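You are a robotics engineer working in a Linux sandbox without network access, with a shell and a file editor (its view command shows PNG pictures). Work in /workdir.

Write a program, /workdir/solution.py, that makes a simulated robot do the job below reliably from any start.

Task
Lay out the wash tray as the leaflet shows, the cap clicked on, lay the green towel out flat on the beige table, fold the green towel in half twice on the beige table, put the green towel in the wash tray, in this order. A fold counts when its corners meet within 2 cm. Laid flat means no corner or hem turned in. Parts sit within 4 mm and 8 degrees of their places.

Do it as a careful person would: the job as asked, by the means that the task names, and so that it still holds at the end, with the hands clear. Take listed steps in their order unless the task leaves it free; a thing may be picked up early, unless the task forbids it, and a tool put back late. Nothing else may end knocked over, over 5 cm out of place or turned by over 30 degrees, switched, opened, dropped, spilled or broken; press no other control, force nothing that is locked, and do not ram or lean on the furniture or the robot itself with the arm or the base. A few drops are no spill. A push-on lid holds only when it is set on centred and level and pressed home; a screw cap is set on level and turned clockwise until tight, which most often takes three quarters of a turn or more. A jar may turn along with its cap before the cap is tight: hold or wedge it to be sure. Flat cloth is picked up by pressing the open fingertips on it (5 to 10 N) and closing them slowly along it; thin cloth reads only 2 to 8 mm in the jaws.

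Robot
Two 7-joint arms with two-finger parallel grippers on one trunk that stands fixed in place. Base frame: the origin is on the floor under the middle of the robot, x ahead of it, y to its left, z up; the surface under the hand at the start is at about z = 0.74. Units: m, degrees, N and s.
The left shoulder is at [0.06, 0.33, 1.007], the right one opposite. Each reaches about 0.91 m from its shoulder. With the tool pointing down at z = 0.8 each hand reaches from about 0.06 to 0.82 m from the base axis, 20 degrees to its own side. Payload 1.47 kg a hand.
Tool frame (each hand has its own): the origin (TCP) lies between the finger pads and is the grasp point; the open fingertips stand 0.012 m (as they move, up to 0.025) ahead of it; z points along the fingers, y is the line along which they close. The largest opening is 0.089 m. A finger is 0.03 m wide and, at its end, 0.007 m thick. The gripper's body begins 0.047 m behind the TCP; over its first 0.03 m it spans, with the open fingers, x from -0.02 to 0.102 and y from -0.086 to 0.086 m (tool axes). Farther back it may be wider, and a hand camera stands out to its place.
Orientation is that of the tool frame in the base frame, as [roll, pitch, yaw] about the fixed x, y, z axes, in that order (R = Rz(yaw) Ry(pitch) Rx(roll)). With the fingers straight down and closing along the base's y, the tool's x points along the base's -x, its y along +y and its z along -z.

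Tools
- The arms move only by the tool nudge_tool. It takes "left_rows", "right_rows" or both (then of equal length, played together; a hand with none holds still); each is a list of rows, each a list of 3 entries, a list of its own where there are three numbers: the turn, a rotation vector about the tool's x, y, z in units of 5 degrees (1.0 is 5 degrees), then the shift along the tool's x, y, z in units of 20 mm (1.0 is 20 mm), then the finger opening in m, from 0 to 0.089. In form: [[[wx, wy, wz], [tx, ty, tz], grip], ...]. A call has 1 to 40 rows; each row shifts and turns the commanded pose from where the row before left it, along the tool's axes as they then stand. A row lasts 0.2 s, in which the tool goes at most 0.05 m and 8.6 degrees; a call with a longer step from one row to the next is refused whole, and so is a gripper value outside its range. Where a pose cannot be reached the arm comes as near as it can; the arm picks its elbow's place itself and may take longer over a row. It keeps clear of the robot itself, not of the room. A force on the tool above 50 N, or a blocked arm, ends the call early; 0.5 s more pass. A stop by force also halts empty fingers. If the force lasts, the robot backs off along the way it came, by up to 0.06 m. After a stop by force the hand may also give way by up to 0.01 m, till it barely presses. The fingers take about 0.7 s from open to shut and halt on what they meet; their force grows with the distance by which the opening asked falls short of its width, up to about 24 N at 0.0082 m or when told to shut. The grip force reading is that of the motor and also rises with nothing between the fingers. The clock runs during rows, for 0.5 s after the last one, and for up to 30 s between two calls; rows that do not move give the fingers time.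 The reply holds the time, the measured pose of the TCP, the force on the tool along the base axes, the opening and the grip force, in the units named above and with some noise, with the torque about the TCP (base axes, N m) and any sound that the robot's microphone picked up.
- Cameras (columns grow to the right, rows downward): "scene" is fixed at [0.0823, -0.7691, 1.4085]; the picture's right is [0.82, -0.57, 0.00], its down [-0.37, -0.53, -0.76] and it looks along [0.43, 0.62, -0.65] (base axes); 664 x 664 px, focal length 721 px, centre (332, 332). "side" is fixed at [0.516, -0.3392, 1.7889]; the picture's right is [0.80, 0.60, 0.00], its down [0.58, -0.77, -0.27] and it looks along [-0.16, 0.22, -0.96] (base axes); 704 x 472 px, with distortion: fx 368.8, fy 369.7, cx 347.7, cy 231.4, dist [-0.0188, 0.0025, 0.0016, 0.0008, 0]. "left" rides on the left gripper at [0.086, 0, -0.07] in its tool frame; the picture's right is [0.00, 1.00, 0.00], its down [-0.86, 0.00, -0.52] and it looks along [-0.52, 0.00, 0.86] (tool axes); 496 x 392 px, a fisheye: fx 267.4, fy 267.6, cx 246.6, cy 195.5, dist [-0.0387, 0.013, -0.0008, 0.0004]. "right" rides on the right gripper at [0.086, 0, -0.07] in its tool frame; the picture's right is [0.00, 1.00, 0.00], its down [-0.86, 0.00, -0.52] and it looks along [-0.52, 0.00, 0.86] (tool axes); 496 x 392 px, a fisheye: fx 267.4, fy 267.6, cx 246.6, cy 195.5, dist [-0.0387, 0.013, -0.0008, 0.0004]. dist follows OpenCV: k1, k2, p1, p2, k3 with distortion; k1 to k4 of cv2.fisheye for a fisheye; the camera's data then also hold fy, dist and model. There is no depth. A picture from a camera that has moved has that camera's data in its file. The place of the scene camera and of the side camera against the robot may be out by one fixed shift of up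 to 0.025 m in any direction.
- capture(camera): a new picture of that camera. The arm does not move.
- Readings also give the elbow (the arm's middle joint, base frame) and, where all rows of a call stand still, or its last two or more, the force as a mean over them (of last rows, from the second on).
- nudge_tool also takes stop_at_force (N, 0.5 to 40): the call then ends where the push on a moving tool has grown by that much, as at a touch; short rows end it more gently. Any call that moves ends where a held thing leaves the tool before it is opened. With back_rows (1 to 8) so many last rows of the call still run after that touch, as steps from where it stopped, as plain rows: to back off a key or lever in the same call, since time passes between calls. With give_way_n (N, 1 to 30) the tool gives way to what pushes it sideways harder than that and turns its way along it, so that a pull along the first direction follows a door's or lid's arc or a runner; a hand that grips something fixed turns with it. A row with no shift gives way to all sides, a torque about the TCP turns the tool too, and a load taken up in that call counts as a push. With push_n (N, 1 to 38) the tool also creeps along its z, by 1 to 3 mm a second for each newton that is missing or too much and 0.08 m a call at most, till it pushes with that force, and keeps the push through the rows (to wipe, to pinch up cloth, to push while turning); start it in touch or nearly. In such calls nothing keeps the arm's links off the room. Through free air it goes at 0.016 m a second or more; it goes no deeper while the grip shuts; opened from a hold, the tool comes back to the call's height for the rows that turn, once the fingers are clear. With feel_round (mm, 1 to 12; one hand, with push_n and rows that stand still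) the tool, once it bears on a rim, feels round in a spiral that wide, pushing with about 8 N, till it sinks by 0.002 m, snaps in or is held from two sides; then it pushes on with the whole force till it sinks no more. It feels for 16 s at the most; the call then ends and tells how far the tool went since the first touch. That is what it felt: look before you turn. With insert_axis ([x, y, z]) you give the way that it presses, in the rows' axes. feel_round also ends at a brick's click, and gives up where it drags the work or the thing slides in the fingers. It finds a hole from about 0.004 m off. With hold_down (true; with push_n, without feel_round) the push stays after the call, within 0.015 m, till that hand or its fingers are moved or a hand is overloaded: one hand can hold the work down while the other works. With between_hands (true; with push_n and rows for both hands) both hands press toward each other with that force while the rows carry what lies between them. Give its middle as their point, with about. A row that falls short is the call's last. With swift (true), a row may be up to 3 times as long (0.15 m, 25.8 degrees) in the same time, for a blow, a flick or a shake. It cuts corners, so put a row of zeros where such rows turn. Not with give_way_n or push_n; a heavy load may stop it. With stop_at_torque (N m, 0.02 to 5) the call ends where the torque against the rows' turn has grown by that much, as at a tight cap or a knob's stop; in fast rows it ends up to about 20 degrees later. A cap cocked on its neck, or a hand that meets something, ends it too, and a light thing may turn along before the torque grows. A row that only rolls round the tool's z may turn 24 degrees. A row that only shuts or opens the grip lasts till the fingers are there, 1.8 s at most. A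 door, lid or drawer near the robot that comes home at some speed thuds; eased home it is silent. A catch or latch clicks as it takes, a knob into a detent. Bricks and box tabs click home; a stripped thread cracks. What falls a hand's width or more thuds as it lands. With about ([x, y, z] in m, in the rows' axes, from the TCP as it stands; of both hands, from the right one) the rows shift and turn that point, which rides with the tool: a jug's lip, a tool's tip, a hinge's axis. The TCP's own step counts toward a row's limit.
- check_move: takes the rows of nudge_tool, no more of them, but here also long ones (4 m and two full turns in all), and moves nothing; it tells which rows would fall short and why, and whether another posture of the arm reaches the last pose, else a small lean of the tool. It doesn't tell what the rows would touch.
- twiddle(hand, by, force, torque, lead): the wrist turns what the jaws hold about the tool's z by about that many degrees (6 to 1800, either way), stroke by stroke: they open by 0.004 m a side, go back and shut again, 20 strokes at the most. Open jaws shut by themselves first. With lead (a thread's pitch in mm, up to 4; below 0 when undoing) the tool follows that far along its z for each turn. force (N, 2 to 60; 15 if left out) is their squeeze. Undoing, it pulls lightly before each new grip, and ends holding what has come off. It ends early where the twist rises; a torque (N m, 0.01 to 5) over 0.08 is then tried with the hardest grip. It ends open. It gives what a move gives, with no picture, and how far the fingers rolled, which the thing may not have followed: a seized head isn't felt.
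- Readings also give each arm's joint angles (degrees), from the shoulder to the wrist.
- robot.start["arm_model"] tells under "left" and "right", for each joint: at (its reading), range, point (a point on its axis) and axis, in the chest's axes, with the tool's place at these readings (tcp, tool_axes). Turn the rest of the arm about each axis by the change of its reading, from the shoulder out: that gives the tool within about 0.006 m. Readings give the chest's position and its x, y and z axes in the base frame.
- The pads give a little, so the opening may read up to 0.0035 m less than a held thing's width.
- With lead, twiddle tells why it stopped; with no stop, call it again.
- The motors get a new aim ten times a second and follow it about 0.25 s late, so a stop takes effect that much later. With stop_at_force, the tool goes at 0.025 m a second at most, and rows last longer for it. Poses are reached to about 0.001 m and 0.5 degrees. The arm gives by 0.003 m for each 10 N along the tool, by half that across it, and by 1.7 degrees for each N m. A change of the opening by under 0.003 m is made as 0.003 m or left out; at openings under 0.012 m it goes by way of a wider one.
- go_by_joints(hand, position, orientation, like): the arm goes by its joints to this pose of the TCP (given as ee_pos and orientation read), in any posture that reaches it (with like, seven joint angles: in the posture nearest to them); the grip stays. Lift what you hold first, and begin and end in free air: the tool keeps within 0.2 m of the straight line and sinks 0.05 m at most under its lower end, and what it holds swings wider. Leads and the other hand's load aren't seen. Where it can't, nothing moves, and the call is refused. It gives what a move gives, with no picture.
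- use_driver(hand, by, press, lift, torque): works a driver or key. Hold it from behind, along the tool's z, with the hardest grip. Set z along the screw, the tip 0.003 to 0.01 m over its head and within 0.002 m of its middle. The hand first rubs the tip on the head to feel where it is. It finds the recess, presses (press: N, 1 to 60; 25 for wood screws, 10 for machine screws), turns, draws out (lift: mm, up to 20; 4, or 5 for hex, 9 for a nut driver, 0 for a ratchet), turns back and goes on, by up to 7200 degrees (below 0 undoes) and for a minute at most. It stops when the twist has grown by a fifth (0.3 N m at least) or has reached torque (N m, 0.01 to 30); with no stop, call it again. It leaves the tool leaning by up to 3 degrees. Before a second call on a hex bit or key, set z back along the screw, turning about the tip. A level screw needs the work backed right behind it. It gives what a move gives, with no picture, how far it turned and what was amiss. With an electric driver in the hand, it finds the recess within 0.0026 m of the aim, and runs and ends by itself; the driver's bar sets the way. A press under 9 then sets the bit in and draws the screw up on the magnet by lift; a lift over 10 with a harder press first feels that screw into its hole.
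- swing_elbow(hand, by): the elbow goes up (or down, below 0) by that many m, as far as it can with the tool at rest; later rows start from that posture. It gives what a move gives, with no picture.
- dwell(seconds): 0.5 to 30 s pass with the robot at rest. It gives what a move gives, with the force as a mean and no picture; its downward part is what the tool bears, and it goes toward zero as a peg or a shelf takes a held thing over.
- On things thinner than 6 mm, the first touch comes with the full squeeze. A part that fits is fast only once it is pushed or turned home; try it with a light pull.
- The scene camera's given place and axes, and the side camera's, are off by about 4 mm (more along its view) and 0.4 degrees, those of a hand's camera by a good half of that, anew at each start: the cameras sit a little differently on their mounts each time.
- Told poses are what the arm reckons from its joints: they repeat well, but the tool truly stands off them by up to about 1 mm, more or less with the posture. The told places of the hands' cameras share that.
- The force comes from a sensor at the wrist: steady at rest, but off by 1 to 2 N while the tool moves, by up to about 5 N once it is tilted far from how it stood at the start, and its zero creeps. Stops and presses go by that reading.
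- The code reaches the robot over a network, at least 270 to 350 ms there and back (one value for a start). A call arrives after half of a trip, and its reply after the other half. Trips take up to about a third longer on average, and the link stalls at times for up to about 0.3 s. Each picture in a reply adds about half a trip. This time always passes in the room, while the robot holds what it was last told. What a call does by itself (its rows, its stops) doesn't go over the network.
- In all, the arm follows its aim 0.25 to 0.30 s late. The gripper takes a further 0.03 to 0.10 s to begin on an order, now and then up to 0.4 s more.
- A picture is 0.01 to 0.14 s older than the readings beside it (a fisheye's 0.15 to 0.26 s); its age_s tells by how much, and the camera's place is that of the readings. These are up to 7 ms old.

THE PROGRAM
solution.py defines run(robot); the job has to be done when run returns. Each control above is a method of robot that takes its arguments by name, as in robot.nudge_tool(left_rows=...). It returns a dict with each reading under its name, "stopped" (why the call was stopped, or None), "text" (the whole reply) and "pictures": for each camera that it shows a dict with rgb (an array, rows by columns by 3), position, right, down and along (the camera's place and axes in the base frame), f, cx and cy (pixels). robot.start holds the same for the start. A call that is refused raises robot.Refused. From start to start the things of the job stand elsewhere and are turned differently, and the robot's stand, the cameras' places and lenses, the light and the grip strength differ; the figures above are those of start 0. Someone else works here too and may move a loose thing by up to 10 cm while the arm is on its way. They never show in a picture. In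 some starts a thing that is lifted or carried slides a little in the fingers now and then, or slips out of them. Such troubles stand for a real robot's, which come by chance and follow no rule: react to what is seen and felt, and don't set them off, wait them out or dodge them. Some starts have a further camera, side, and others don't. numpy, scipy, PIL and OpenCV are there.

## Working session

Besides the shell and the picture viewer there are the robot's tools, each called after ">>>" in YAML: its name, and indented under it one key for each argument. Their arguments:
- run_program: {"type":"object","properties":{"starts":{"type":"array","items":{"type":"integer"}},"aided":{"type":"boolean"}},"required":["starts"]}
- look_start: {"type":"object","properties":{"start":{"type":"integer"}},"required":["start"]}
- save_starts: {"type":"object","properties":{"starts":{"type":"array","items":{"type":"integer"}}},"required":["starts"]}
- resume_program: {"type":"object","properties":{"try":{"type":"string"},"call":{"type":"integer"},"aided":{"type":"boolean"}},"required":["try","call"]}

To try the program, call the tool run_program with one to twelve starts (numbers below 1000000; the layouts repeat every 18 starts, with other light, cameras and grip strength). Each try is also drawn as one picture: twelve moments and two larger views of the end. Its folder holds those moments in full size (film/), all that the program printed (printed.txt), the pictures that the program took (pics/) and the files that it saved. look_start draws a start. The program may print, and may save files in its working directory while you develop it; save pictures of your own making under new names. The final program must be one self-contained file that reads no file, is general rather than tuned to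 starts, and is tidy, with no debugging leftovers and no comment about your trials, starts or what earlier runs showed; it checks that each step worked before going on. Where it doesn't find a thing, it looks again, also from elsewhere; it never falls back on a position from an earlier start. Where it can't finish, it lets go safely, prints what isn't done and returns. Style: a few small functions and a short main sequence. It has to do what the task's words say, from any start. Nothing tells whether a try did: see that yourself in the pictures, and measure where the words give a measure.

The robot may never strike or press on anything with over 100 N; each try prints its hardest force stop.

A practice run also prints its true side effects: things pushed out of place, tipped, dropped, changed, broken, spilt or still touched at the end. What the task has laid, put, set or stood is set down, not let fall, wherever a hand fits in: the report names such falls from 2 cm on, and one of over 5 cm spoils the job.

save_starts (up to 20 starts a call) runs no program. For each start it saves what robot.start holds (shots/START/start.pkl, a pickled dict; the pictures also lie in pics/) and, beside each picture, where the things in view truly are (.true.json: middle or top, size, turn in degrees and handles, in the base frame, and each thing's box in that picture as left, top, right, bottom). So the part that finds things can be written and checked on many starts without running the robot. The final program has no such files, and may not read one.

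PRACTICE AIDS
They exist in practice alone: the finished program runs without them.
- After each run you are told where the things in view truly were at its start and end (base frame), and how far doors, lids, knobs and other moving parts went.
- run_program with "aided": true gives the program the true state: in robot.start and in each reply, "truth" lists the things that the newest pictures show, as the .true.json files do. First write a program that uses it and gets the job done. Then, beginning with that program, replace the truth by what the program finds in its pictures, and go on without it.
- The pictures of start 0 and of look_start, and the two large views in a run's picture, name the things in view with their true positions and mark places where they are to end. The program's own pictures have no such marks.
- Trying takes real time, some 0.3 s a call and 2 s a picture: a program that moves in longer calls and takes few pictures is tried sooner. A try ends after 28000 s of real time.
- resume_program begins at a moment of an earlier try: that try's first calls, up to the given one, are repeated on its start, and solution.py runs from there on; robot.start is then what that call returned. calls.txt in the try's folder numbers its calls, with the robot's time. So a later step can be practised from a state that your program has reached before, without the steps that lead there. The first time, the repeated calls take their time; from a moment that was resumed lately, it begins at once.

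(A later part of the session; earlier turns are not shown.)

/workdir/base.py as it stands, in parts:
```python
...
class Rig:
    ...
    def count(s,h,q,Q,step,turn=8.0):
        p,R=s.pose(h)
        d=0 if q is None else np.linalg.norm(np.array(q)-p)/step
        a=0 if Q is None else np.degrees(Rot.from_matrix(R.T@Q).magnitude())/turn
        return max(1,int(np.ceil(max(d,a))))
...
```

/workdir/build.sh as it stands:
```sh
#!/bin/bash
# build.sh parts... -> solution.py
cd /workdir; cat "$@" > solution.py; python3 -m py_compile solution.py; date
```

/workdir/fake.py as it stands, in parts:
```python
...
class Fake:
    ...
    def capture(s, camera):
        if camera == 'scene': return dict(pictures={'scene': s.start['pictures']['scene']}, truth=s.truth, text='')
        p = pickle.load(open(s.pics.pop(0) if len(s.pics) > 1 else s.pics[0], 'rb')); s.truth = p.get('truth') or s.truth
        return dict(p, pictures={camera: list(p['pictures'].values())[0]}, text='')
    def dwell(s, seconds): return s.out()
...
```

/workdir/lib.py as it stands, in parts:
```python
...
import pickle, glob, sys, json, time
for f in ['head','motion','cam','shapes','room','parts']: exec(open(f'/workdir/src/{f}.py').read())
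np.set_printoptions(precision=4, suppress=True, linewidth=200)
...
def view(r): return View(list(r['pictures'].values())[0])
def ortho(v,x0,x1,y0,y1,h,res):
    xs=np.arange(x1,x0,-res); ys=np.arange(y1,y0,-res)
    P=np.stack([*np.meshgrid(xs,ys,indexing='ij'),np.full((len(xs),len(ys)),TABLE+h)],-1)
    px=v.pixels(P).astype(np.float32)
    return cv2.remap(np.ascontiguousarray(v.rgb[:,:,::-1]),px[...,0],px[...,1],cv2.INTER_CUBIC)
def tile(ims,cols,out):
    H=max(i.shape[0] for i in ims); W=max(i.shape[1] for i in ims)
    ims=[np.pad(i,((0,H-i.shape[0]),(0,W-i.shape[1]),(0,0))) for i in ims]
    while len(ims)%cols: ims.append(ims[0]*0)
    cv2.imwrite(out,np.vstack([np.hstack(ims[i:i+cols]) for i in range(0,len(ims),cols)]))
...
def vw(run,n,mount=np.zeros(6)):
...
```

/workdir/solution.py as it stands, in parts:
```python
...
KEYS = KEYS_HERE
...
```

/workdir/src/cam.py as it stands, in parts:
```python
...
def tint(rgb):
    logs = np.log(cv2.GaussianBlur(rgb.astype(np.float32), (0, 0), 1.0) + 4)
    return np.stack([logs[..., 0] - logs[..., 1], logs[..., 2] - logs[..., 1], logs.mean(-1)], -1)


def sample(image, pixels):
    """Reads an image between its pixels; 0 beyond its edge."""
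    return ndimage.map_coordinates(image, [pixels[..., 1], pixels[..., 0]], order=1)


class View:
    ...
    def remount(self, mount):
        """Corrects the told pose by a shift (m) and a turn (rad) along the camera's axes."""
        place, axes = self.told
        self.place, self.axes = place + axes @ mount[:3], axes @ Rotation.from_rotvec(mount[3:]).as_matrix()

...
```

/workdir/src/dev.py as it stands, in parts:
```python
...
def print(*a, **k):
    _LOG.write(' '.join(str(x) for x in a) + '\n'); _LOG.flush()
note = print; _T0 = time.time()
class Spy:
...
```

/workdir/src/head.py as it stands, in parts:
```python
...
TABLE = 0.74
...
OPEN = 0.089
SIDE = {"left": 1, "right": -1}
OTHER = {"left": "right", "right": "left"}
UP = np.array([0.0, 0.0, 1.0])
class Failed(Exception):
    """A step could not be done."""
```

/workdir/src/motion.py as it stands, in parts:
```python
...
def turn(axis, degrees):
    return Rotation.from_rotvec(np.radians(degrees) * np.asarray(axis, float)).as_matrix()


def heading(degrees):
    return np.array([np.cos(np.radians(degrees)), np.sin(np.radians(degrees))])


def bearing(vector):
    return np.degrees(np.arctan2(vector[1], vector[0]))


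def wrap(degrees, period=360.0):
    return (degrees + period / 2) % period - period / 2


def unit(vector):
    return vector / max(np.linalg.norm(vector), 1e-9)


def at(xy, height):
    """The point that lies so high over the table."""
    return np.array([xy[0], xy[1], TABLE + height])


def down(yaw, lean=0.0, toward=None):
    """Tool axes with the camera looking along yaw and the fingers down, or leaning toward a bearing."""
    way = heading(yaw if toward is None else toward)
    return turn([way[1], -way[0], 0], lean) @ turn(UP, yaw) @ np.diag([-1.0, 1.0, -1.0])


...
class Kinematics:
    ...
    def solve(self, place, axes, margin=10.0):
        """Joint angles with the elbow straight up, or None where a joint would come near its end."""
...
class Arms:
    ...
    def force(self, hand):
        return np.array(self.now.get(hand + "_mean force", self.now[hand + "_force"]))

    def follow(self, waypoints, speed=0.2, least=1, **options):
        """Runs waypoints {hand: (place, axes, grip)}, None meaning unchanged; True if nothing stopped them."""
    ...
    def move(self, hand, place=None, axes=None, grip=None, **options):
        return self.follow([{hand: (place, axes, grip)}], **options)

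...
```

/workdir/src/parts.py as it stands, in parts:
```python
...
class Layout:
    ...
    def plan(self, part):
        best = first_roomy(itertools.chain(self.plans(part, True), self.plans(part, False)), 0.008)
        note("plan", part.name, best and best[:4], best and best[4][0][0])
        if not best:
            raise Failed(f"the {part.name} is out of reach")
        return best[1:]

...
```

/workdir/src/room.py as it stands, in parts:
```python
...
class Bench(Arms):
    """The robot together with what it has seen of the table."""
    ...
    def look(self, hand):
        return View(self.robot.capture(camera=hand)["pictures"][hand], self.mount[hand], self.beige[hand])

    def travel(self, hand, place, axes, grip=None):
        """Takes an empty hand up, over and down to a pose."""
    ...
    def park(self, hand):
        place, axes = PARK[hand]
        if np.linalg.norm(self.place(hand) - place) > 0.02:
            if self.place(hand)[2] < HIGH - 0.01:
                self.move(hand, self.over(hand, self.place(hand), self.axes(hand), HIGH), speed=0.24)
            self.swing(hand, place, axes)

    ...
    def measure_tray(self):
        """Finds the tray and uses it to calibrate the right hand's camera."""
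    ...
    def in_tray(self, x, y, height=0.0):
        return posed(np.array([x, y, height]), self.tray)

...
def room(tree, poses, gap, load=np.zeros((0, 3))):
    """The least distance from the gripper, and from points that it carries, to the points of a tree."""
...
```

```bash
cd /workdir; cat > src/outline.py <<'E'
# ---------------------------------------------------------------- the towel in pictures

SHORT, LONG = 0.270, 0.397
CELL = 0.002


class Tip:
    """A corner of the towel's outline: its place, the ways of its two sides, and the bearing it points at."""

    def __init__(self, ring, index):
        self.end, self.sides, anchors = ring[index], [], []
        for way in (1, -1):
            points = ring[(index + way * np.arange(6, 28)) % len(ring)]
            side = np.linalg.svd(points - points.mean(0))[2][0]
            self.sides.append(side * np.sign(side @ (points.mean(0) - self.end)))
            anchors.append(points.mean(0))
        self.angle = np.degrees(np.arccos(np.clip(self.sides[0] @ self.sides[1], -1, 1)))
        self.out = bearing(-self.sides[0] - self.sides[1])
        meeting = anchors[0] + self.sides[0] * np.linalg.lstsq(np.c_[self.sides[0], -self.sides[1]], anchors[1] - anchors[0], rcond=None)[0][0]
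        self.blunt = np.linalg.norm(meeting - self.end)
        self.place = meeting if self.blunt < 0.007 else self.end

    def aim(self, other):
        """How many degrees its nearer side points past another tip."""
        return min(abs(wrap(bearing(other.place - self.place) - bearing(side))) for side in self.sides)


class Outline:
    """The towel's outline in a view, laid onto the table round the origin."""

    def __init__(self, view, origin, height=0.004):
        self.grid = np.moveaxis(np.mgrid[-0.26:0.32:CELL, -0.2:0.68:CELL], 0, -1) + origin
        pixels = view.pixels(np.dstack([self.grid, np.full(self.grid.shape[:2], TABLE + height)]))
        green, white = (np.uint8(sample(view.mask(name), pixels) > 0.5) for name in ("green", "white"))
        green = cv2.morphologyEx(green, cv2.MORPH_OPEN, np.ones((3, 3)))
        self.stripe = white & cv2.dilate(green, np.ones((17, 17)))
        mask = cv2.morphologyEx(green | self.stripe, cv2.MORPH_CLOSE, np.ones((5, 5)))
        contours = cv2.findContours(mask, cv2.RETR_EXTERNAL, cv2.CHAIN_APPROX_NONE)[0]
        contour = max(contours, key=cv2.contourArea, default=np.zeros((1, 1, 2), np.int32))
        self.mask = cv2.drawContours(np.zeros_like(mask), [contour], 0, 1, -1)
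        self.area, self.tips = self.mask.sum() * CELL ** 2, []
        if self.area > 0.003:
            self.centre = self.grid[self.mask > 0].mean(0)
            self.shade = sample(view.tint[..., 2], pixels)
            self.find_tips(self.grid[contour[:, 0, 1], contour[:, 0, 0]])

    def find_tips(self, points):
        points = ndimage.gaussian_filter1d(points, 1.0, axis=0, mode="wrap")
        run = np.r_[0, np.cumsum(np.linalg.norm(np.diff(points, axis=0), axis=1))]
        self.ring = ring = np.stack([np.interp(np.arange(0, run[-1], CELL), run, c) for c in points.T], 1)
        before, after = ring - np.roll(ring, 14, 0), np.roll(ring, -14, 0) - ring
        bend = wrap(bearing(after.T) - bearing(before.T))
        bend *= np.sign(bend.sum())
        peaks = np.flatnonzero((bend > 40) & (bend == ndimage.maximum_filter1d(bend, 31, mode="wrap")))
        self.tips = [Tip(ring, index) for index in peaks]

    def creases(self):
        """How strongly light and shade vary on the cloth; a flat towel is even."""
        plain = cv2.erode(self.mask & ~cv2.dilate(self.stripe, np.ones((5, 5))), np.ones((5, 5))).astype(np.float32)
        fine, coarse = (cv2.GaussianBlur(self.shade * plain, (0, 0), size) / (cv2.GaussianBlur(plain, (0, 0), size) + 1e-6) for size in (1.5, 8))
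        return np.abs(fine - coarse) * plain

    def long_edges(self):
        """Pairs of tips that look like the two ends of a long edge, likeliest first."""
        pairs = []
        for a, b in itertools.combinations(self.tips, 2):
            length = np.linalg.norm(a.place - b.place)
            doubts = sorted(abs(p.angle - 90) / 20 + p.aim(q) / 12 + p.blunt / 0.01 for p, q in ((a, b), (b, a)))
            if 0.32 < length < 0.425 and doubts[0] < 2.5 and max(a.angle, b.angle) < 120:
                pairs.append((abs(length - LONG) / 0.04 + doubts[0] + 0.3 * doubts[1], a, b))
        return [pair[1:] for pair in sorted(pairs, key=lambda pair: pair[0])]

    def corners(self, depth, length):
        """The corners {hand: (near, far)} if the outline is about a rectangle of that size across the robot, else None."""
        if len(self.tips) < 4:
            return None
        corners = {hand: [max(self.tips, key=lambda tip: tip.place @ [way, SIDE[hand]]) for way in (-1, 1)] for hand in SIDE}
        misses = [far.place - near.place - [depth, 0] for near, far in corners.values()]
        misses += [(left.place - right.place - [0, length])[::-1] for left, right in zip(corners["left"], corners["right"])]
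        return corners if np.all(np.abs(misses) < [0.03, 0.06]) else None


E
sed -i "s/for f in \['head','motion','cam','shapes','room','parts'\]/for f in ['head','motion','cam','shapes','room','parts','outline']/" lib.py
cat >> lib.py <<'E'

def runinfo(run):
    L=open(f'/workdir/runs/{run}/log.txt').read().split('\n'); tr=[l for l in L if l.startswith('tray')]
    n=[float(x) for x in re.findall(r'-?\d+\.?\d*(?:e-?\d+)?',tr[0])]
    return np.array(n[:2]), np.array(n[4:10])/1000
def towel_img(v,o,origin,res=0.0015,x0=-0.22,x1=0.26,y0=0.08,y1=0.66,text=''):
    im=ortho(v,origin[0]+x0,origin[0]+x1,origin[1]+y0,origin[1]+y1,0.004,res)
    px=lambda p:(int(round((origin[1]+y1-p[1])/res)),int(round((origin[0]+x1-p[0])/res)))
    if 'green towel' in v.truth:
        for i,c in enumerate(v.truth['green towel']['own_corners']): cv2.circle(im,px(c),2,(0,0,255),-1); cv2.putText(im,str(i),px(c),0,0.4,(0,0,255),1)
    if o is not None:
        for t in o.tips: cv2.line(im,px(t.place),px(t.place+0.02*heading(t.out)),(255,255,0),1); cv2.putText(im,'%d'%t.angle,px(t.place+0.025*heading(t.out)),0,0.35,(255,255,0),1)
        for a,b in o.long_edges()[:1]: cv2.line(im,px(a.place),px(b.place),(255,0,255),1)
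    cv2.putText(im,text,(3,12),0,0.4,(0,255,255),1)
    return im
def result_caps(run):
    L=open(f'/workdir/runs/{run}/log.txt').read().split('\n'); out=[]; n=None
    for l in L:
        m=re.match(r'  #(\d+) capture (left|right)',l)
        if m: n=int(m.group(1))
        if l.startswith('RESULT'): out.append(n)
    return out
E
cat > o3.py <<'E'
exec(open('lib.py').read())
# o3.py cols res run[:k0:k1]...
ims=[]
for a in sys.argv[3:]:
    run,*k=a.split(':'); origin,mount=runinfo(run)
    for n in result_caps(run)[slice(*[int(x) if x else None for x in k]) if k else slice(None)]:
        v=vw(run,n); v.remount(mount if v.hand=='right' else np.zeros(6)); t0=time.time(); o=Outline(v,origin)
        T=v.truth.get('green towel',{})
        ims.append(towel_img(v,o,origin,float(sys.argv[2]),text='%s #%d a%.2f c%.2f z%d'%(run[-7:],n,o.area/SHORT/LONG,o.creases().max() if o.tips else 0,(T.get('top_z',TABLE)-TABLE)*1000)))
tile(ims,int(sys.argv[1]),'v/a.png')
E
python3 o3.py 5 0.002 013_start0:0:5 013_start3:0:5 013_start17:0:5 013_start12:0:5 && echo ok
```

```text
ok
```

View /workdir/v/a.png

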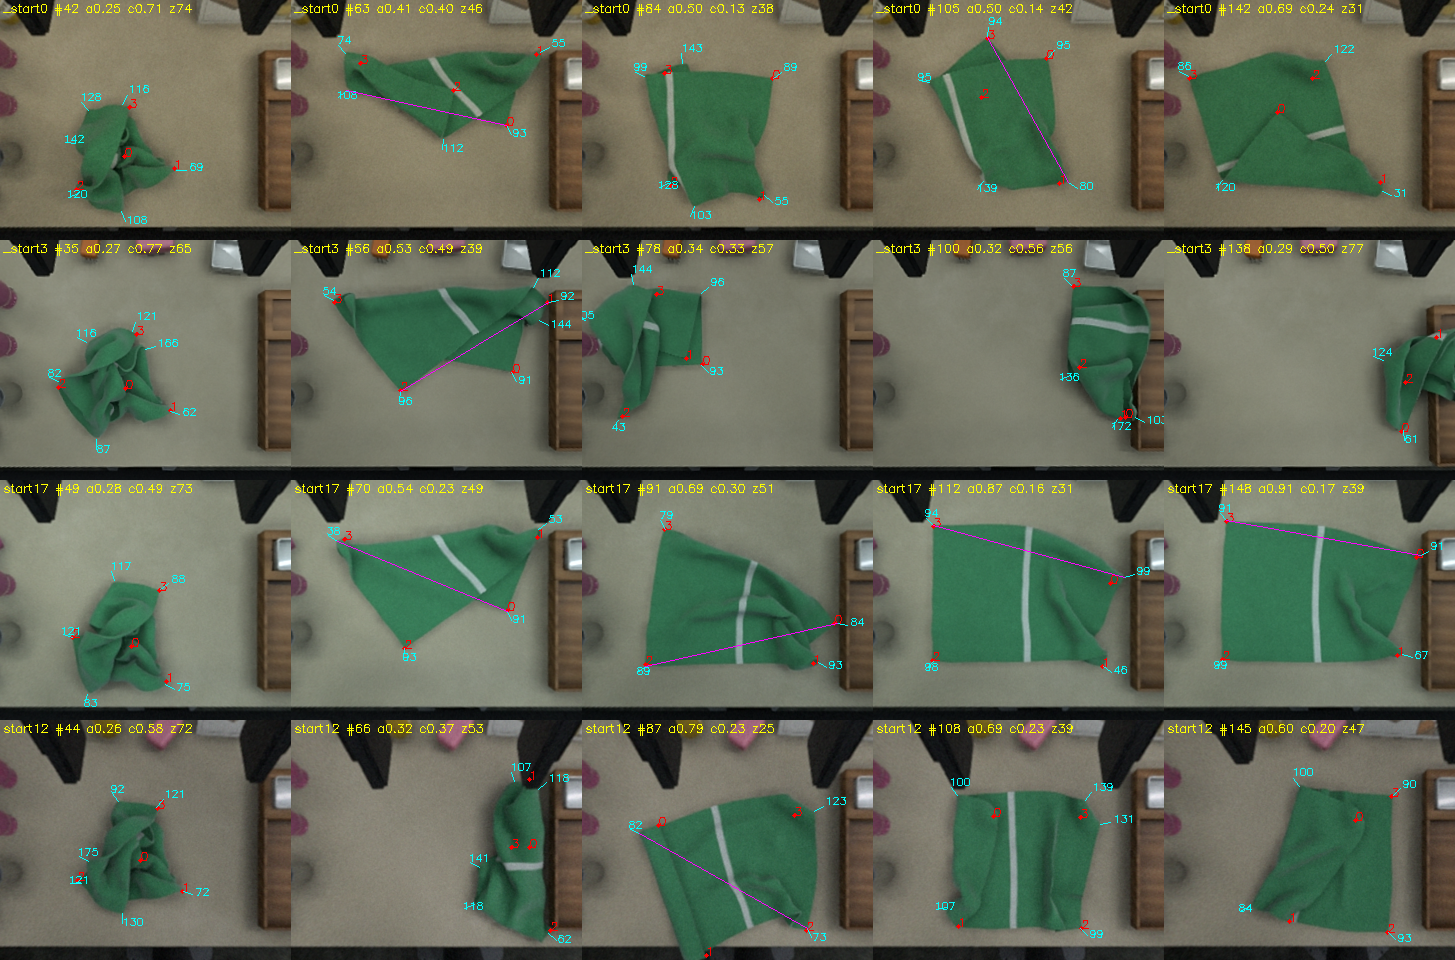

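```bash
cd /workdir; cat > src/towel.py <<'E'
# ---------------------------------------------------------------- handling the towel

PINCH = 0.04


def abreast(middle, line, width, height, yaws):
    """Waypoint with the hands a width apart on a line; their yaws count from that line."""
    return {hand: (at(middle + SIDE[hand] * width / 2 * heading(line), height), down(yaw + line), None) for hand, yaw in yaws.items()}


class Towel:
    """Spreads the towel on the free strip of table to the left of the tray."""

    def __init__(self, bench):
        self.bench, self.origin, self.last = bench, bench.tray[:2], []
        self.near, self.middle = max(self.origin[0] - 0.15, 0.29), self.origin[1] + 0.37
        x, y = (bench.clutter[:, :2] - self.origin).T
        self.tree = cKDTree(bench.clutter[(x > 0.21) | (np.abs(y - 0.378) > 0.228)])

    def see(self, hand="right", y=0.0, height=0.34):
        bench = self.bench
        bench.travel(hand, at([self.near + 0.09, self.middle + y], height), down(180, 17, 0), OPEN)
        return Outline(bench.look(hand), self.origin)

    def clear_way(self, hand, poses):
        """The room that a hand has along some poses, or -1 if the arm cannot follow them."""
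        roll = None
        for place, axes in poses:
            joints = self.bench.model[hand].solve(place, axes, margin=5.0)
            if joints is None or roll is not None and abs(joints[6] - roll) > 130:
                return -1.0
            roll = joints[6]
        return room(self.tree, poses, PINCH)

    def grip_at(self, hand, tip, path):
        """Where and with what yaw to pinch a tip so that the hand can follow path(yaw), and the cost of that."""
        spot, best = tip.end - np.clip(0.02 * 90 / tip.angle, 0.018, 0.026) * heading(tip.out), None
        for skew, flip in itertools.product((0, 35, -35), (0, 180)):
            yaw = tip.out + skew + flip
            free = self.clear_way(hand, [(at(spot, 0.03), down(yaw))] + path(yaw))
            cost = abs(skew) + 8000 * max(0.012 - free, 0)
            if free > 0 and (best is None or cost < best[0]):
                best = cost, spot, yaw
            if best and best[0] <= abs(skew):
                break
        return best

    def touch(self, hand, spot, axes, gap):
        self.bench.travel(hand, at(spot, 0.06), axes, gap)
        self.bench.move(hand, at(spot, 0.015), stop_at_force=3)

    def gather(self, shifts):
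        """Presses the touching fingertips on the cloth and closes them along it, the hands shifting meanwhile."""
        bench = self.bench
        start = {hand: (bench.place(hand), bench.grip[hand]) for hand in shifts}
        if MODE == "push":
            for hand, shift in shifts.items():
                bench.move(hand, least=2, push_n=7)
                bench.move(hand, bench.place(hand) + np.r_[shift, 0] * 0.8, grip=0.014, least=5, push_n=7)
                bench.follow([{hand: (bench.place(hand) + np.r_[shift * 0.2, 0.0], None, 0.0)}], least=2)
        else:
            steps = [(0, -0.0025), (0, -0.0025), *zip(np.linspace(0, 0.75, 6)[1:], np.linspace(-0.0025, -0.001, 5)), (1, 0), (1, 0.001), (1, 0.001)]
            bench.follow([{hand: (place + np.r_[shifts[hand] * share, rise], None, gap * (1 - share))
                           for hand, (place, gap) in start.items()} for share, rise in steps])
        return all(bench.gap(hand) > 0.001 for hand in shifts)

    def pinch(self, hand, spot, yaw, keep=np.zeros(2)):
        """Pinches up a pleat; the finger on the side that keep points to stays where it is."""
        across = heading(yaw + 90)
        self.touch(hand, spot, down(yaw), PINCH)
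        return self.gather({hand: across * np.sign(across @ keep) * 0.012})

    def release(self, hands, gap=0.045):
        bench = self.bench
        self.last = [bench.place(hand)[:2] for hand in hands]
        bench.follow([{hand: (None, None, gap) for hand in hands}], least=4)
        bench.follow([{hand: (np.r_[bench.place(hand)[:2], TABLE + height], None, None) for hand in hands}
                      for height in (0.09, 0.27)], speed=0.22)

    def put_down(self):
        """Lays down whatever a hand still holds and lets go."""
        bench = self.bench
        holding = [hand for hand in SIDE if bench.grip[hand] < 0.01 and bench.gap(hand) > 0.001]
        if len(holding) == 1:
            hand = holding[0]
            bench.move(OTHER[hand], grip=PINCH)
            bench.park(OTHER[hand])
            goal = [self.near + 0.14, self.middle + SIDE[hand] * 0.1]
            bench.follow([{hand: (at(goal, height), None, None)} for height in (max(bench.place(hand)[2] - TABLE, 0.1), 0.05)])
        elif holding:
            bench.follow([{hand: (at(bench.place(hand), 0.05), None, None) for hand in holding}])
        self.release(holding or list(SIDE))

    def lift_path(self, ends, way, yaws):
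        """Waypoints that lift both hands from their ends and square them up over where the lay begins."""
        middle, between = (ends["left"] + ends["right"])[:2] / 2, (ends["left"] - ends["right"])[:2]
        top, line, width = np.array([self.near + 0.13 - 0.11 * way, self.middle]), bearing(between), np.linalg.norm(between)
        return [abreast(middle + share * (top - middle), line + share * wrap(90 - line), width, height, yaws)
                for share, height in ((0, 0.13), (0.33, 0.23), (0.67, 0.29), (1, 0.32))]

    def lay_path(self, way, width, yaws):
        """Waypoints that draw the hanging towel out on the table, away from the robot if way is 1."""
        first, last = self.near + 0.13 - 0.165 * way, self.near + 0.132 + 0.122 * way
        return [abreast(np.array([first + share * (last - first), self.middle]), 90, width, height, yaws)
                for share, height in ((0, 0.295), (0.3, 0.21), (0.6, 0.125), (0.75, 0.082), (0.88, 0.046), (1, 0.031))]

    def stretch(self):
        """Draws the hands apart till the cloth between them is taut; gives their distance."""
        bench = self.bench
        for _ in range(3):
            middle = (bench.place("left") + bench.place("right")) / 2
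            bench.follow([{hand: (middle + [0, SIDE[hand] * 0.235, 0], None, None) for hand in SIDE}], speed=0.025, stop_at_force=2.5)
            bench.now = bench.robot.dwell(seconds=0.5)
            width = np.linalg.norm(bench.place("left") - bench.place("right"))
            if (bench.force("right") - bench.force("left"))[1] > 2 or width > 0.46:
                break
        note("span", width)
        return width

    def holds(self, hands):
        return all(self.bench.gap(hand) > 0.001 for hand in hands)

    def lay(self, way, yaws):
        """Lifts the towel by both hands, pulls it taut and draws it out on the table."""
        bench = self.bench
        if bench.follow(self.lift_path({hand: bench.place(hand) for hand in SIDE}, way, yaws), speed=0.16) and self.holds(SIDE):
            width = min(self.stretch() - 0.008, 0.395)
            if self.holds(SIDE) and bench.follow(self.lay_path(way, width, yaws), speed=0.13):
                self.release(list(SIDE))
                return True
        self.put_down()
        return False

    def lay_by(self, outline, pair):
        """Lays the towel out by two tips, keeping its face up; False if the hands cannot do that."""
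        plans = []
        for tips in (dict(zip(SIDE, pair)), dict(zip(SIDE, pair[::-1]))):
            ends = {hand: tip.end for hand, tip in tips.items()}
            line = bearing(ends["left"] - ends["right"])
            way = np.sign((outline.centre - ends["left"]) @ heading(line + 90))
            if abs(wrap(90 - line)) < 100:
                grips = {hand: self.grip_at(hand, tips[hand], lambda yaw: [point[hand][:2] for point in self.lift_path(ends, way, {hand: yaw - line})[1::2]
                                                                          + self.lay_path(way, 0.36, {hand: yaw - line})]) for hand in SIDE}
                if all(grips.values()):
                    plans.append((grips["left"][0] + grips["right"][0] + abs(wrap(90 - line)), way, line, grips))
        note("lay_by", [tip.end - self.origin for tip in pair], plans)
        if not plans:
            return False
        _, way, line, grips = min(plans, key=lambda plan: plan[0])
        if all(self.pinch(hand, *grips[hand][1:], -SIDE[hand] * heading(line)) for hand in ("right", "left")):
            self.lay(way, {hand: grips[hand][2] - line for hand in SIDE})
        else:
            self.put_down()
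        return True

    def trail_path(self, hand, tip, yaw):
        """Poses that lift a pinched tip till the towel hangs free, and trail it out toward the hand's own side."""
        side, x = SIDE[hand], self.near + 0.04
        spin = wrap(side * 90 - tip.out)
        start, end = np.array([x, self.middle - side * 0.15]), np.array([x, self.middle + side * 0.2])
        return [(at(place, height), down(yaw + share * spin, lean, -side * 90)) for place, height, share, lean in (
            (tip.end, 0.15, 0, 0), (0.7 * tip.end + 0.3 * start, 0.27, 0.33, 0), (0.4 * tip.end + 0.6 * start, 0.36, 0.67, 20),
            (start, 0.44, 1, 38), (start, 0.52, 1, 48), ((start + end) / 2, 0.35, 1, 24), (end, 0.2, 1, 0))]

    def open_out(self, outline):
        """Trails the towel out by a tip, takes its tail, which is a corner, and lays it out between the two."""
        bench = self.bench
        tips = sorted(outline.tips, key=lambda tip: tip.angle + sum(80 * (np.linalg.norm(tip.end - old) < 0.06) for old in self.last))
        for tip, hand in itertools.product(tips, SIDE):
            grip = self.grip_at(hand, tip, lambda yaw: self.trail_path(hand, tip, yaw))
            if grip:
                break
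        else:
            raise Failed("the towel is out of reach")
        other, held = OTHER[hand], self.trail_path(hand, tip, grip[2])
        note("open_out", hand, tip.end - self.origin, tip.angle, grip)
        bench.park(other)
        if self.pinch(hand, *grip[1:]) and bench.follow([{hand: (*pose, None)} for pose in held], speed=0.16):
            tail = min(self.see(other, SIDE[other] * 0.15, 0.25).tips, key=lambda tip: SIDE[hand] * tip.end[1], default=None)
            note("tail", tail and (tail.end - self.origin, tail.angle, tail.out))
            if tail and np.linalg.norm(tail.end - held[-1][0][:2]) > 0.28:
                spin = np.clip(wrap(SIDE[other] * 90 - tail.out), -45, 45)
                take = self.grip_at(other, tail, lambda yaw: [point[other][:2] for point in self.lay_path(-1, 0.395, {other: yaw + spin - 90})])
                if take and self.pinch(other, *take[1:]):
                    return self.lay(-1, {hand: grip[2] + wrap(SIDE[hand] * 90 - tip.out) - 90, other: take[2] + spin - 90})
        self.put_down()

    def flat(self, outline):
        corners = outline.corners(SHORT, LONG)
        return bool(corners) and outline.area > 0.95 * SHORT * LONG and outline.creases().max() < 0.1 \
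            and all(tip.blunt < 0.007 and abs(tip.angle - 90) < 15 for pair in corners.values() for tip in pair)

    def spread(self):
        bench, before = self.bench, 0.0
        for _ in range(12):
            bench.park("left")
            outline = self.see()
            report(self, "spread", outline)
            if not outline.tips:
                raise Failed("the towel was not found")
            if self.flat(outline):
                return outline
            pairs = outline.long_edges() if outline.area > min(before + 0.005, 0.8 * SHORT * LONG) else []
            pairs.sort(key=lambda pair: sum(np.linalg.norm(tip.end - old) < 0.06 for tip in pair for old in self.last))
            before = outline.area
            if not any(self.lay_by(outline, pair) for pair in pairs):
                before = 0.0
                self.open_out(outline)
        raise Failed("the towel is not laid out flat")


E
cat > tw.py <<'E'

def corners(b):
    return np.array(b.robot.truth['green towel']['own_corners'])

def snap(b):
    b.robot.capture(camera='scene')

def tf(b, P):
    return (np.asarray(P)[..., :2] - b.tray[:2]) @ turn(UP, b.tray[3])[:2, :2]

def mm(x):
    return (np.asarray(x) * 1000).round().astype(int).tolist()

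def report(t, tag, o=None):
    b = t.bench
    if 'green towel' not in b.robot.truth: 
        return print('RESULT', tag, o and ('area %.2f' % (o.area / SHORT / LONG), o.tips and 'crease %.2f' % o.creases().max(), [(mm(p.place - t.origin), int(p.angle), int(p.blunt * 1000)) for p in o.tips]))
    C = corners(b); T = b.robot.truth['green towel']
    print('RESULT', tag, 'real %d' % (time.time() - _T0), mm(C[:, :2] - t.origin), 'z', mm(C[:, 2] - TABLE), 'd01,12,23,30,02,13', [int(np.linalg.norm(C[i] - C[j]) * 1000) for i, j in ((0, 1), (1, 2), (2, 3), (3, 0), (0, 2), (1, 3))], mm(T['top_z'] - TABLE), T['lies_open'])
    if o and o.tips: print('   SEEN area %.2f crease %.2f' % (o.area / SHORT / LONG, o.creases().max()), [(mm(p.place - t.origin), int(p.angle), int(p.blunt * 1000)) for p in o.tips])

def clear_parts(b):
    spots = [(0.3, 0.76), (0.3, 0.64), (0.3, 0.52)]
    snap(b)
    for name, w, seat in (('white soap dish', 0.058, (0.085, 0.02, 90)), ('pink soap', 0.044, (0.085, 0.024, 90)), ('orange hand scrubber', 0.032, (-0.008, 0.018, 0)), ('white push cap', 0.033, (-0.09, 0.008, 0))):
        t = b.robot.truth.get(name)
        if not t: continue
        if tf(b, t['centre'])[0] > 0.23: continue
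        b.clutter = b.clutter[np.linalg.norm(b.clutter[:, :2] - t['centre'][:2], axis=1) > 0.065]
        yaw = t['yaw'] + 90 * (name[0] == 'o'); hand = 'right' if tf(b, t['centre'])[1] < 0.42 else 'left'
        yaw = wrap(yaw + 140, 180) - 140 if hand == 'right' else wrap(yaw - 90, 180) + 90
        b.park(OTHER[hand]); b.travel(hand, at(t['centre'], 0.034), down(yaw), w + 0.02); b.move(hand, grip=w - 0.012, least=4)
        g, gy = (b.in_tray(0.1055, seat[0], seat[1] + 0.04), -90 if seat[2] else -180) if hand == 'right' else (b.in_tray(*spots.pop(0), 0.037), yaw)
        via = [(b.in_tray(0.27, 0.5, 0.07), None, None)] if hand == 'left' else []
        b.follow([{hand: p} for p in [(at(t['centre'], 0.09), None, None), *via, (g + 0.04 * UP, down(gy), None), (g, None, None)]], speed=0.2)
        b.move(hand, grip=w + 0.012, least=2)
E
cat > eb.py <<'E'

def hem(t, jobs):
    """jobs: hand -> (edge, out, yaw, (depth, margin, tilt))"""
    shifts = {}
    for h, (edge, out, yaw, (depth, margin, tilt)) in jobs.items():
        axes = down(yaw, -tilt, bearing(out))
        t.touch(h, edge - out * (depth - margin) / 2 - 0.025 * axes[:2, 2], axes, depth + margin)
        shifts[h] = -out * ((depth + margin) / 2 - 0.003)
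    return t.gather(shifts)

def lab(t, variants):
    b = t.bench
    for pair in variants:
        C = corners(b); far = dict(zip(('right', 'left'), sorted(np.argsort(C[:, 0])[2:], key=lambda i: C[i, 1])))
        ey = unit(C[far['left'], :2] - C[far['right'], :2]); ex = np.array([ey[1], -ey[0]])
        hem(t, {h: (C[far[h], :2] - SIDE[h] * 0.017 * ey, ex, bearing(ex) + SIDE[h] * 90, v) for h, v in zip(SIDE, pair)})
        D = corners(b); P = {h: b.place(h) for h in SIDE}; g = {h: (b.gap(h), b.now[h + '_grasp_force']) for h in SIDE}
        b.follow([{h: (P[h] + [-0.02, 0, 0.05], None, None) for h in SIDE}], speed=0.1); b.look('right'); b.look('left')
        E = corners(b); Q = {h: b.place(h) for h in SIDE}; g2 = {h: b.gap(h) for h in SIDE}
        b.follow([{h: (P[h] + [0, 0, 0.004], None, None) for h in SIDE}], speed=0.1)
        b.follow([{h: (None, None, 0.03) for h in SIDE}], least=3)
        b.follow([{h: (P[h] + [-0.01, 0, 0.035], None, None) for h in SIDE}], speed=0.1); snap(b); F = corners(b)
        for h, v in zip(SIDE, pair):
            i = far[h]; j = min(set(range(4)) - set(far.values()), key=lambda k: abs(C[k, 1] - C[i, 1]))
            print('LAB', MODE, h, v, 'gap %.1f/%d -> %.1f' % (g[h][0] * 1000, g[h][1], g2[h] * 1000), 'tcp', mm(P[h] - C[i]), 'pinched', mm(D[i] - P[h]), 'drag', mm(D[j] - C[j])[:2], 'lifted', mm(E[i] - Q[h]), 'after', mm(F[i] - C[i]), 'top', b.robot.truth['green towel']['top_z'])

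def fold(t, jobs, layers, beyond=0.6, pitch=0):
    """jobs: hand -> (edge point, outward, yaw, variant, target edge point)"""
    b = t.bench
    hem(t, {h: j[:4] for h, j in jobs.items()})
    print('PINCHED', mm(corners(b)[:, :2] - t.origin))
    start = {h: b.place(h)[:2] for h in jobs}; end = {h: j[4] + j[1] * j[3][0] * beyond for h, j in jobs.items()}
    way = -list(jobs.values())[0][1]; low = 0.033 + 0.005 * layers
    def pose(h, s, f):
        L = np.linalg.norm(end[h] - start[h]); axes = down(jobs[h][2], -pitch * s, bearing(way))
        return at(start[h] + s * (end[h] - start[h]), 0.003 + (low - 0.028) * s + f * L / 2) - 0.025 * axes[:, 2], axes, None
    b.follow([{h: pose(h, s, f) for h in jobs} for s, f in ((0.03, 0.2), (0.17, 0.55), (0.35, 0.78), (0.5, 0.85), (0.65, 0.68), (0.8, 0.38), (0.92, 0.1), (1, 0))], speed=0.1)
    print('HELD', mm(corners(b) - at(t.origin, 0)), {h: mm(end[h] - t.origin) for h in jobs}); [b.look(h) for h in jobs]
    b.follow([{h: (None, None, 0.025) for h in jobs}], least=3)
    b.follow([{h: (b.place(h) + np.r_[way * 0.012, 0.02], None, None) for h in jobs}], speed=0.05)
    t.release(list(jobs), 0.025)

A, B, C_, D_, E_, F_ = (0.025, 0.006, 0), (0.025, 0.006, 4), (0.025, -0.005, 0), (0.035, -0.005, 0), (0.019, -0.003, 0), (0.035, 0.008, 3)
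VARIANTS = {0: ('plain', A, 'push'), 2: ('push', B, 'plain'), 3: ('plain', C_, 'plain'), 4: ('plain', B, 'plain'), 12: ('push', C_, 'push'), 17: ('plain', F_, 'plain')}
def run(robot):
    import traceback
    global MODE
    try:
        key = min(KEYS, key=lambda k: np.linalg.norm(np.array(KEYS[k]) - robot.start['pictures']['scene']['position']))
        MODE, v, mode2 = VARIANTS[key]; print(key, VARIANTS[key])
        b = Bench(Spy(robot)); b.measure_tray(); print('tray', b.tray, b.mount['right'] * 1000)
        clear_parts(b); t = Towel(b)
        flat = t.flat; count = []
        def enough(o):
            count.append(1)
            if time.time() - _T0 > 1000 and b.robot.truth['green towel']['lies_open'] < 0.9: raise Failed('time')
            return flat(o) or time.time() - _T0 > 800 and b.robot.truth['green towel']['lies_open'] >= 0.9
        t.flat = enough
        o = t.spread(); MODE = mode2
        if time.time() - _T0 < 900: lab(t, [(A, B), (C_, D_), (E_, F_)] if key % 2 else [(B, A), (F_, E_), (D_, C_)]); t.release(list(SIDE))
        b.park('left'); o = t.see(); report(t, 'lab', o)
        K = o.corners(SHORT, LONG); near, far = ({h: K[h][k].place for h in SIDE} for k in (0, 1))
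        ey = unit(far['left'] + near['left'] - far['right'] - near['right']); ex = np.array([ey[1], -ey[0]]); a = bearing(ex)
        fold(t, {h: (far[h] - SIDE[h] * 0.017 * ey, ex, a + SIDE[h] * 90, v, near[h] - SIDE[h] * 0.017 * ey) for h in ('right', 'left')}, 1)
        b.park('left'); o = t.see(); report(t, 'fold1', o)
        if time.time() - _T0 > 1300: return
        K = o.corners(SHORT / 2, LONG); ends = {h: (K[h][0].place + K[h][1].place) / 2 for h in SIDE}; ey = unit(ends['left'] - ends['right'])
        fold(t, {'right' if b.tray[1] < -0.33 else 'left': (ends['left'], ey, bearing(ey) - 270, (v[0] + 0.005, 0.008, 5), ends['right'])}, 2)
        b.park('left'); o = t.see(); report(t, 'fold2', o)
    except Exception:
        print(traceback.format_exc())
E
cat keys.py | cut -c1-300; ./build.sh src/{head,motion,cam,shapes,room,outline,towel,dev}.py keys.py tw.py eb.py; time python3 fake.py 013_start17 '013_start17:<9' 013_start17:49 013_start17:70 013_start17:70 013_start17:112 013_start17:148; grep -v "^  #\|TRUE" /tmp/fk/log.txt | cut -c1-330 | head -40
```

```text
KEYS_HERE = {0: [np.float64(0.0823), np.float64(-0.7691), np.float64(1.4085)], 1: [np.float64(0.7561), np.float64(-0.5328), np.float64(1.5982)], 2: [np.float64(0.3236), np.float64(-0.8773), np.float64(1.3614)], 3: [np.float64(0.1512), np.float64(-0.9924), np.float64(1.7441)], 4: [np.float64(0.3854),
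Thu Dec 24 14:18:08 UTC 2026
Traceback (most recent call last):
  File "solution.py", line 923, in run
    key = min(KEYS, key=lambda k: np.linalg.norm(np.array(KEYS[k]) - robot.start['pictures']['scene']['position']))
              ^^^^
NameError: name 'KEYS' is not defined

real	0m0.476s
user	0m0.605s
sys	0m0.051s
```

```bash
cd /workdir; sed -i 's/^KEYS_HERE/KEYS/; s/np.float64//g' keys.py; ./build.sh src/{head,motion,cam,shapes,room,outline,towel,dev}.py keys.py tw.py eb.py; time python3 fake.py 013_start17 '013_start17:<9' 013_start17:49 013_start17:70 013_start17:70 013_start17:112 013_start17:148; grep -v "TRUE" /tmp/fk/log.txt | sed 's/ q\[[^]]*\]//g; s/np.float64//g' | awk '/RESULT/{f=1} f' | cut -c1-260 | head -70
```

```text
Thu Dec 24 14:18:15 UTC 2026
RESULT spread real 2 [[-72, 398], [-141, 327], [-53, 515], [40, 342]] z [3, 11, 3, 4] d01,12,23,30,02,13 [99, 207, 196, 125, 118, 181] 74 0.26
   SEEN area 0.28 crease 0.49 [([-148, 330], 75, 9), ([43, 341], 89, 5), ([60, 431], 118, 3), ([-55, 515], 122, 10), ([-168, 485], 83, 5)]
open_out left [-0.1476  0.3299] 75.62303043498919 (0, array([0.26 , 0.059]), (-121.27476919650229))
  #50 39.0 (0.0) go_by  r [0.36, -0.4, 1.1] F[0.0, 0.0, 0.0] g89.0/0  
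  #51 40.0 (0.0) go_by  l [0.2599848658608372, 0.059029330316721765, 1.01] F[0.0, 0.0, 0.0] g45.0/0  
  #52 41.0 (0.0) nudge  l [0.26, 0.059, 0.8] F[0.0, 0.0, 0.0] g40.0/0  
  #53 42.0 (0.0) nudge {'stop_at_force': 3} l [0.26, 0.059, 0.767] F[0.0, 0.0, 0.0] g40.0/0  
  #54 43.0 (0.0) nudge  l [0.26, 0.059, 0.768] F[0.0, 0.0, 0.0] g5.0/0  
  #55 44.0 (0.0) nudge  l [0.33, 0.2132, 0.9962] F[0.0, 0.0, 0.0] g5.0/0  
  #56 45.0 (0.0) nudge  l [0.33, 0.2788, 0.94] F[0.0, 0.0, 0.0] g5.0/0  
  #57 46.0 (0.0) go_by  r [0.38, -0.07118177780514787, 1.01] F[0.0, 0.0, 0.0] g89.0/0  
  #58 47.0 (0.0) nudge  r [0.38, -0.0712, 0.99] F[0.0, 0.0, 0.0] g89.0/0  
  #59 capture right real 2 took 0.0
tail (array([0.1621, 0.1657]), (52.72336950176531), (-55.2925902720295))
  #60 48.0 (0.0) nudge  r [0.38, -0.0712, 1.01] F[0.0, 0.0, 0.0] g89.0/0  
  #61 49.0 (0.0) go_by  r [0.5425996604051749, -0.10407867454550959, 1.01] F[0.0, 0.0, 0.0] g89.0/0  
  #62 50.0 (0.0) nudge  r [0.5426, -0.1041, 0.8] F[0.0, 0.0, 0.0] g40.0/0  
  #63 51.0 (0.0) nudge {'stop_at_force': 3} r [0.5426, -0.1041, 0.767] F[0.0, 0.0, 0.0] g40.0/0  
  #64 52.0 (0.0) nudge  r [0.5426, -0.1041, 0.768] F[0.0, 0.0, 0.0] g5.0/0  
  #65 53.0 (0.0) nudge  l [0.53, 0.2978, 1.06] F[0.0, 0.0, 0.0] g5.0/0 r [0.53, -0.1402, 1.06] F[0.0, 0.0, 0.0] g5.0/0  
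  #66 54.0 (0.0) nudge {'stop_at_force': 2.5} l [0.53, 0.3138, 1.06] F[0.0, 0.0, 0.0] g5.0/0 r [0.53, -0.1562, 1.06] F[0.0, 0.0, 0.0] g5.0/0  
  #67 55.0 (0.0) dwell {'seconds': 0.5}  
span 0.47000000000000003
  #68 56.0 (0.0) nudge  l [0.3, 0.2763, 0.771] F[0.0, 0.0, 0.0] g5.0/0 r [0.3, -0.1187, 0.771] F[0.0, 0.0, 0.0] g5.0/0  
  #69 57.0 (0.0) nudge  l [0.3, 0.2763, 0.771] F[0.0, 0.0, 0.0] g45.0/0 r [0.3, -0.1187, 0.771] F[0.0, 0.0, 0.0] g45.0/0  
  #70 58.0 (0.0) nudge  l [0.3, 0.2763, 1.01] F[0.0, 0.0, 0.0] g45.0/0 r [0.3, -0.1187, 1.01] F[0.0, 0.0, 0.0] g45.0/0  
  #71 59.0 (0.0) go_by  l [0.36, 0.4, 1.1] F[0.0, 0.0, 0.0] g45.0/0  
  #72 60.0 (0.0) go_by  r [0.38, 0.07881822219485213, 1.08] F[0.0, 0.0, 0.0] g45.0/0  
  #73 61.0 (0.0) nudge  r [0.38, 0.0788, 1.08] F[0.0, 0.0, 0.0] g89.0/0  
  #74 capture right real 2 took 0.0
RESULT spread real 2 [[0, 228], [147, 168], [-75, 433], [142, 554]] z [3, 10, 7, 3] d01,12,23,30,02,13 [158, 345, 248, 355, 218, 386] 49 0.51
   SEEN area 0.54 crease 0.23 [([-1, 229], 91, 1), ([162, 166], 52, 10), ([138, 568], 39, 20), ([-76, 433], 93, 2)]
lay_by [array([0.0005, 0.2289]), array([0.1383, 0.5682])] [((22.103434669825504), (-1.0), (67.89656533017451), {'left': (0, array([0.5192, 0.2553]), (56.486172611889785)), 'right': (0, array([ 0.4137, -0.0541]), (-155.38991914481582))})]
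  #75 62.0 (0.0) go_by  r [0.4136714910695199, -0.05408906628662423, 1.01] F[0.0, 0.0, 0.0] g89.0/0  
  #76 63.0 (0.0) nudge  r [0.4137, -0.0541, 0.8] F[0.0, 0.0, 0.0] g40.0/0  
  #77 64.0 (0.0) nudge {'stop_at_force': 3} r [0.4137, -0.0541, 0.767] F[0.0, 0.0, 0.0] g40.0/0  
  #78 65.0 (0.0) nudge  r [0.4087, -0.0432, 0.768] F[0.0, 0.0, 0.0] g5.0/0  
  #79 66.0 (0.0) go_by  l [0.519217655912006, 0.255303603973893, 1.01] F[0.0, 0.0, 0.0] g45.0/0  
  #80 67.0 (0.0) nudge  l [0.5192, 0.2553, 0.8] F[0.0, 0.0, 0.0] g40.0/0  
  #81 68.0 (0.0) nudge {'stop_at_force': 3} l [0.5192, 0.2553, 0.767] F[0.0, 0.0, 0.0] g40.0/0  
  #82 69.0 (0.0) nudge  l [0.5292, 0.2487, 0.768] F[0.0, 0.0, 0.0] g5.0/0  
  #83 70.0 (0.0) nudge  l [0.53, 0.2367, 1.06] F[0.0, 0.0, 0.0] g5.0/0 r [0.53, -0.0791, 1.06] F[0.0, 0.0, 0.0] g5.0/0  
  #84 71.0 (0.0) nudge {'stop_at_force': 2.5} l [0.53, 0.3138, 1.06] F[0.0, 0.0, 0.0] g5.0/0 r [0.53, -0.1562, 1.06] F[0.0, 0.0, 0.0] g5.0/0  
  #85 72.0 (0.0) dwell {'seconds': 0.5}  
span 0.47000000000000003
  #86 73.0 (0.0) nudge  l [0.3, 0.2763, 0.771] F[0.0, 0.0, 0.0] g5.0/0 r [0.3, -0.1187, 0.771] F[0.0, 0.0, 0.0] g5.0/0  
  #87 74.0 (0.0) nudge  l [0.3, 0.2763, 0.771] F[0.0, 0.0, 0.0] g45.0/0 r [0.3, -0.1187, 0.771] F[0.0, 0.0, 0.0] g45.0/0  
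  #88 75.0 (0.0) nudge  l [0.3, 0.2763, 1.01] F[0.0, 0.0, 0.0] g45.0/0 r [0.3, -0.1187, 1.01] F[0.0, 0.0, 0.0] g45.0/0  
  #89 76.0 (0.0) go_by  l [0.36, 0.4, 1.1] F[0.0, 0.0, 0.0] g45.0/0  
  #90 77.0 (0.0) go_by  r [0.38, 0.07881822219485213, 1.08] F[0.0, 0.0, 0.0] g45.0/0  
  #91 78.0 (0.0) nudge  r [0.38, 0.0788, 1.08] F[0.0, 0.0, 0.0] g89.0/0  
  #92 capture right real 2 took 0.0
RESULT spread real 2 [[55, 186], [-112, 201], [-100, 542], [168, 540]] z [3, 3, 7, 3] d01,12,23,30,02,13 [167, 341, 268, 371, 388, 439] 31 0.83
   SEEN area 0.87 crease 0.16 [([-111, 200], 46, 22), ([67, 158], 99, 1), ([170, 540], 94, 3), ([-102, 540], 98, 4)]
lay_by [array([0.0686, 0.1583]), array([0.1668, 0.5398])] [((14.427871750357383), (1.0), (75.5721282496426), {'left': (0, array([0.5486, 0.2352]), (44.92171880500031)), 'right': (0, array([ 0.46  , -0.1152]), (-77.59955380436362))})]
  #93 79.0 (0.0) go_by  r [0.45997345666818595, -0.11517752775569838, 1.01] F[0.0, 0.0, 0.0] g89.0/0  
  #94 80.0 (0.0) nudge  r [0.46, -0.1152, 0.8] F[0.0, 0.0, 0.0] g40.0/0  
  #95 81.0 (0.0) nudge {'stop_at_force': 3} r [0.46, -0.1152, 0.767] F[0.0, 0.0, 0.0] g40.0/0  
  #96 82.0 (0.0) nudge  r [0.4717, -0.1126, 0.768] F[0.0, 0.0, 0.0] g5.0/0  
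  #97 83.0 (0.0) go_by  l [0.5485695575123227, 0.23524632568742757, 1.01] F[0.0, 0.0, 0.0] g45.0/0  
  #98 84.0 (0.0) nudge  l [0.5486, 0.2352, 0.8] F[0.0, 0.0, 0.0] g40.0/0  
  #99 85.0 (0.0) nudge {'stop_at_force': 3} l [0.5486, 0.2352, 0.767] F[0.0, 0.0, 0.0] g40.0/0  
  #100 86.0 (0.0) nudge  l [0.5571, 0.2267, 0.768] F[0.0, 0.0, 0.0] g5.0/0  
  #101 87.0 (0.0) nudge  l [0.31, 0.2538, 1.06] F[0.0, 0.0, 0.0] g5.0/0 r [0.31, -0.0961, 1.06] F[0.0, 0.0, 0.0] g5.0/0  
  #102 88.0 (0.0) nudge {'stop_at_force': 2.5} l [0.31, 0.3138, 1.06] F[0.0, 0.0, 0.0] g5.0/0 r [0.31, -0.1561, 1.06] F[0.0, 0.0, 0.0] g5.0/0  
  #103 89.0 (0.0) dwell {'seconds': 0.5}  
span 0.4699
  #104 90.0 (0.0) nudge  l [0.544, 0.2763, 0.771] F[0.0, 0.0, 0.0] g5.0/0 r [0.544, -0.1187, 0.771] F[0.0, 0.0, 0.0] g5.0/0  
  #105 91.0 (0.0) nudge  l [0.544, 0.2763, 0.771] F[0.0, 0.0, 0.0] g45.0/0 r [0.544, -0.1187, 0.771] F[0.0, 0.0, 0.0] g45.0/0  
  #106 92.0 (0.0) nudge  l [0.544, 0.2763, 1.01] F[0.0, 0.0, 0.0] g45.0/0 r [0.544, -0.1187, 1.01] F[0.0, 0.0, 0.0] g45.0/0  
real	0m4.399s
user	0m4.895s
sys	0m0.276s
```

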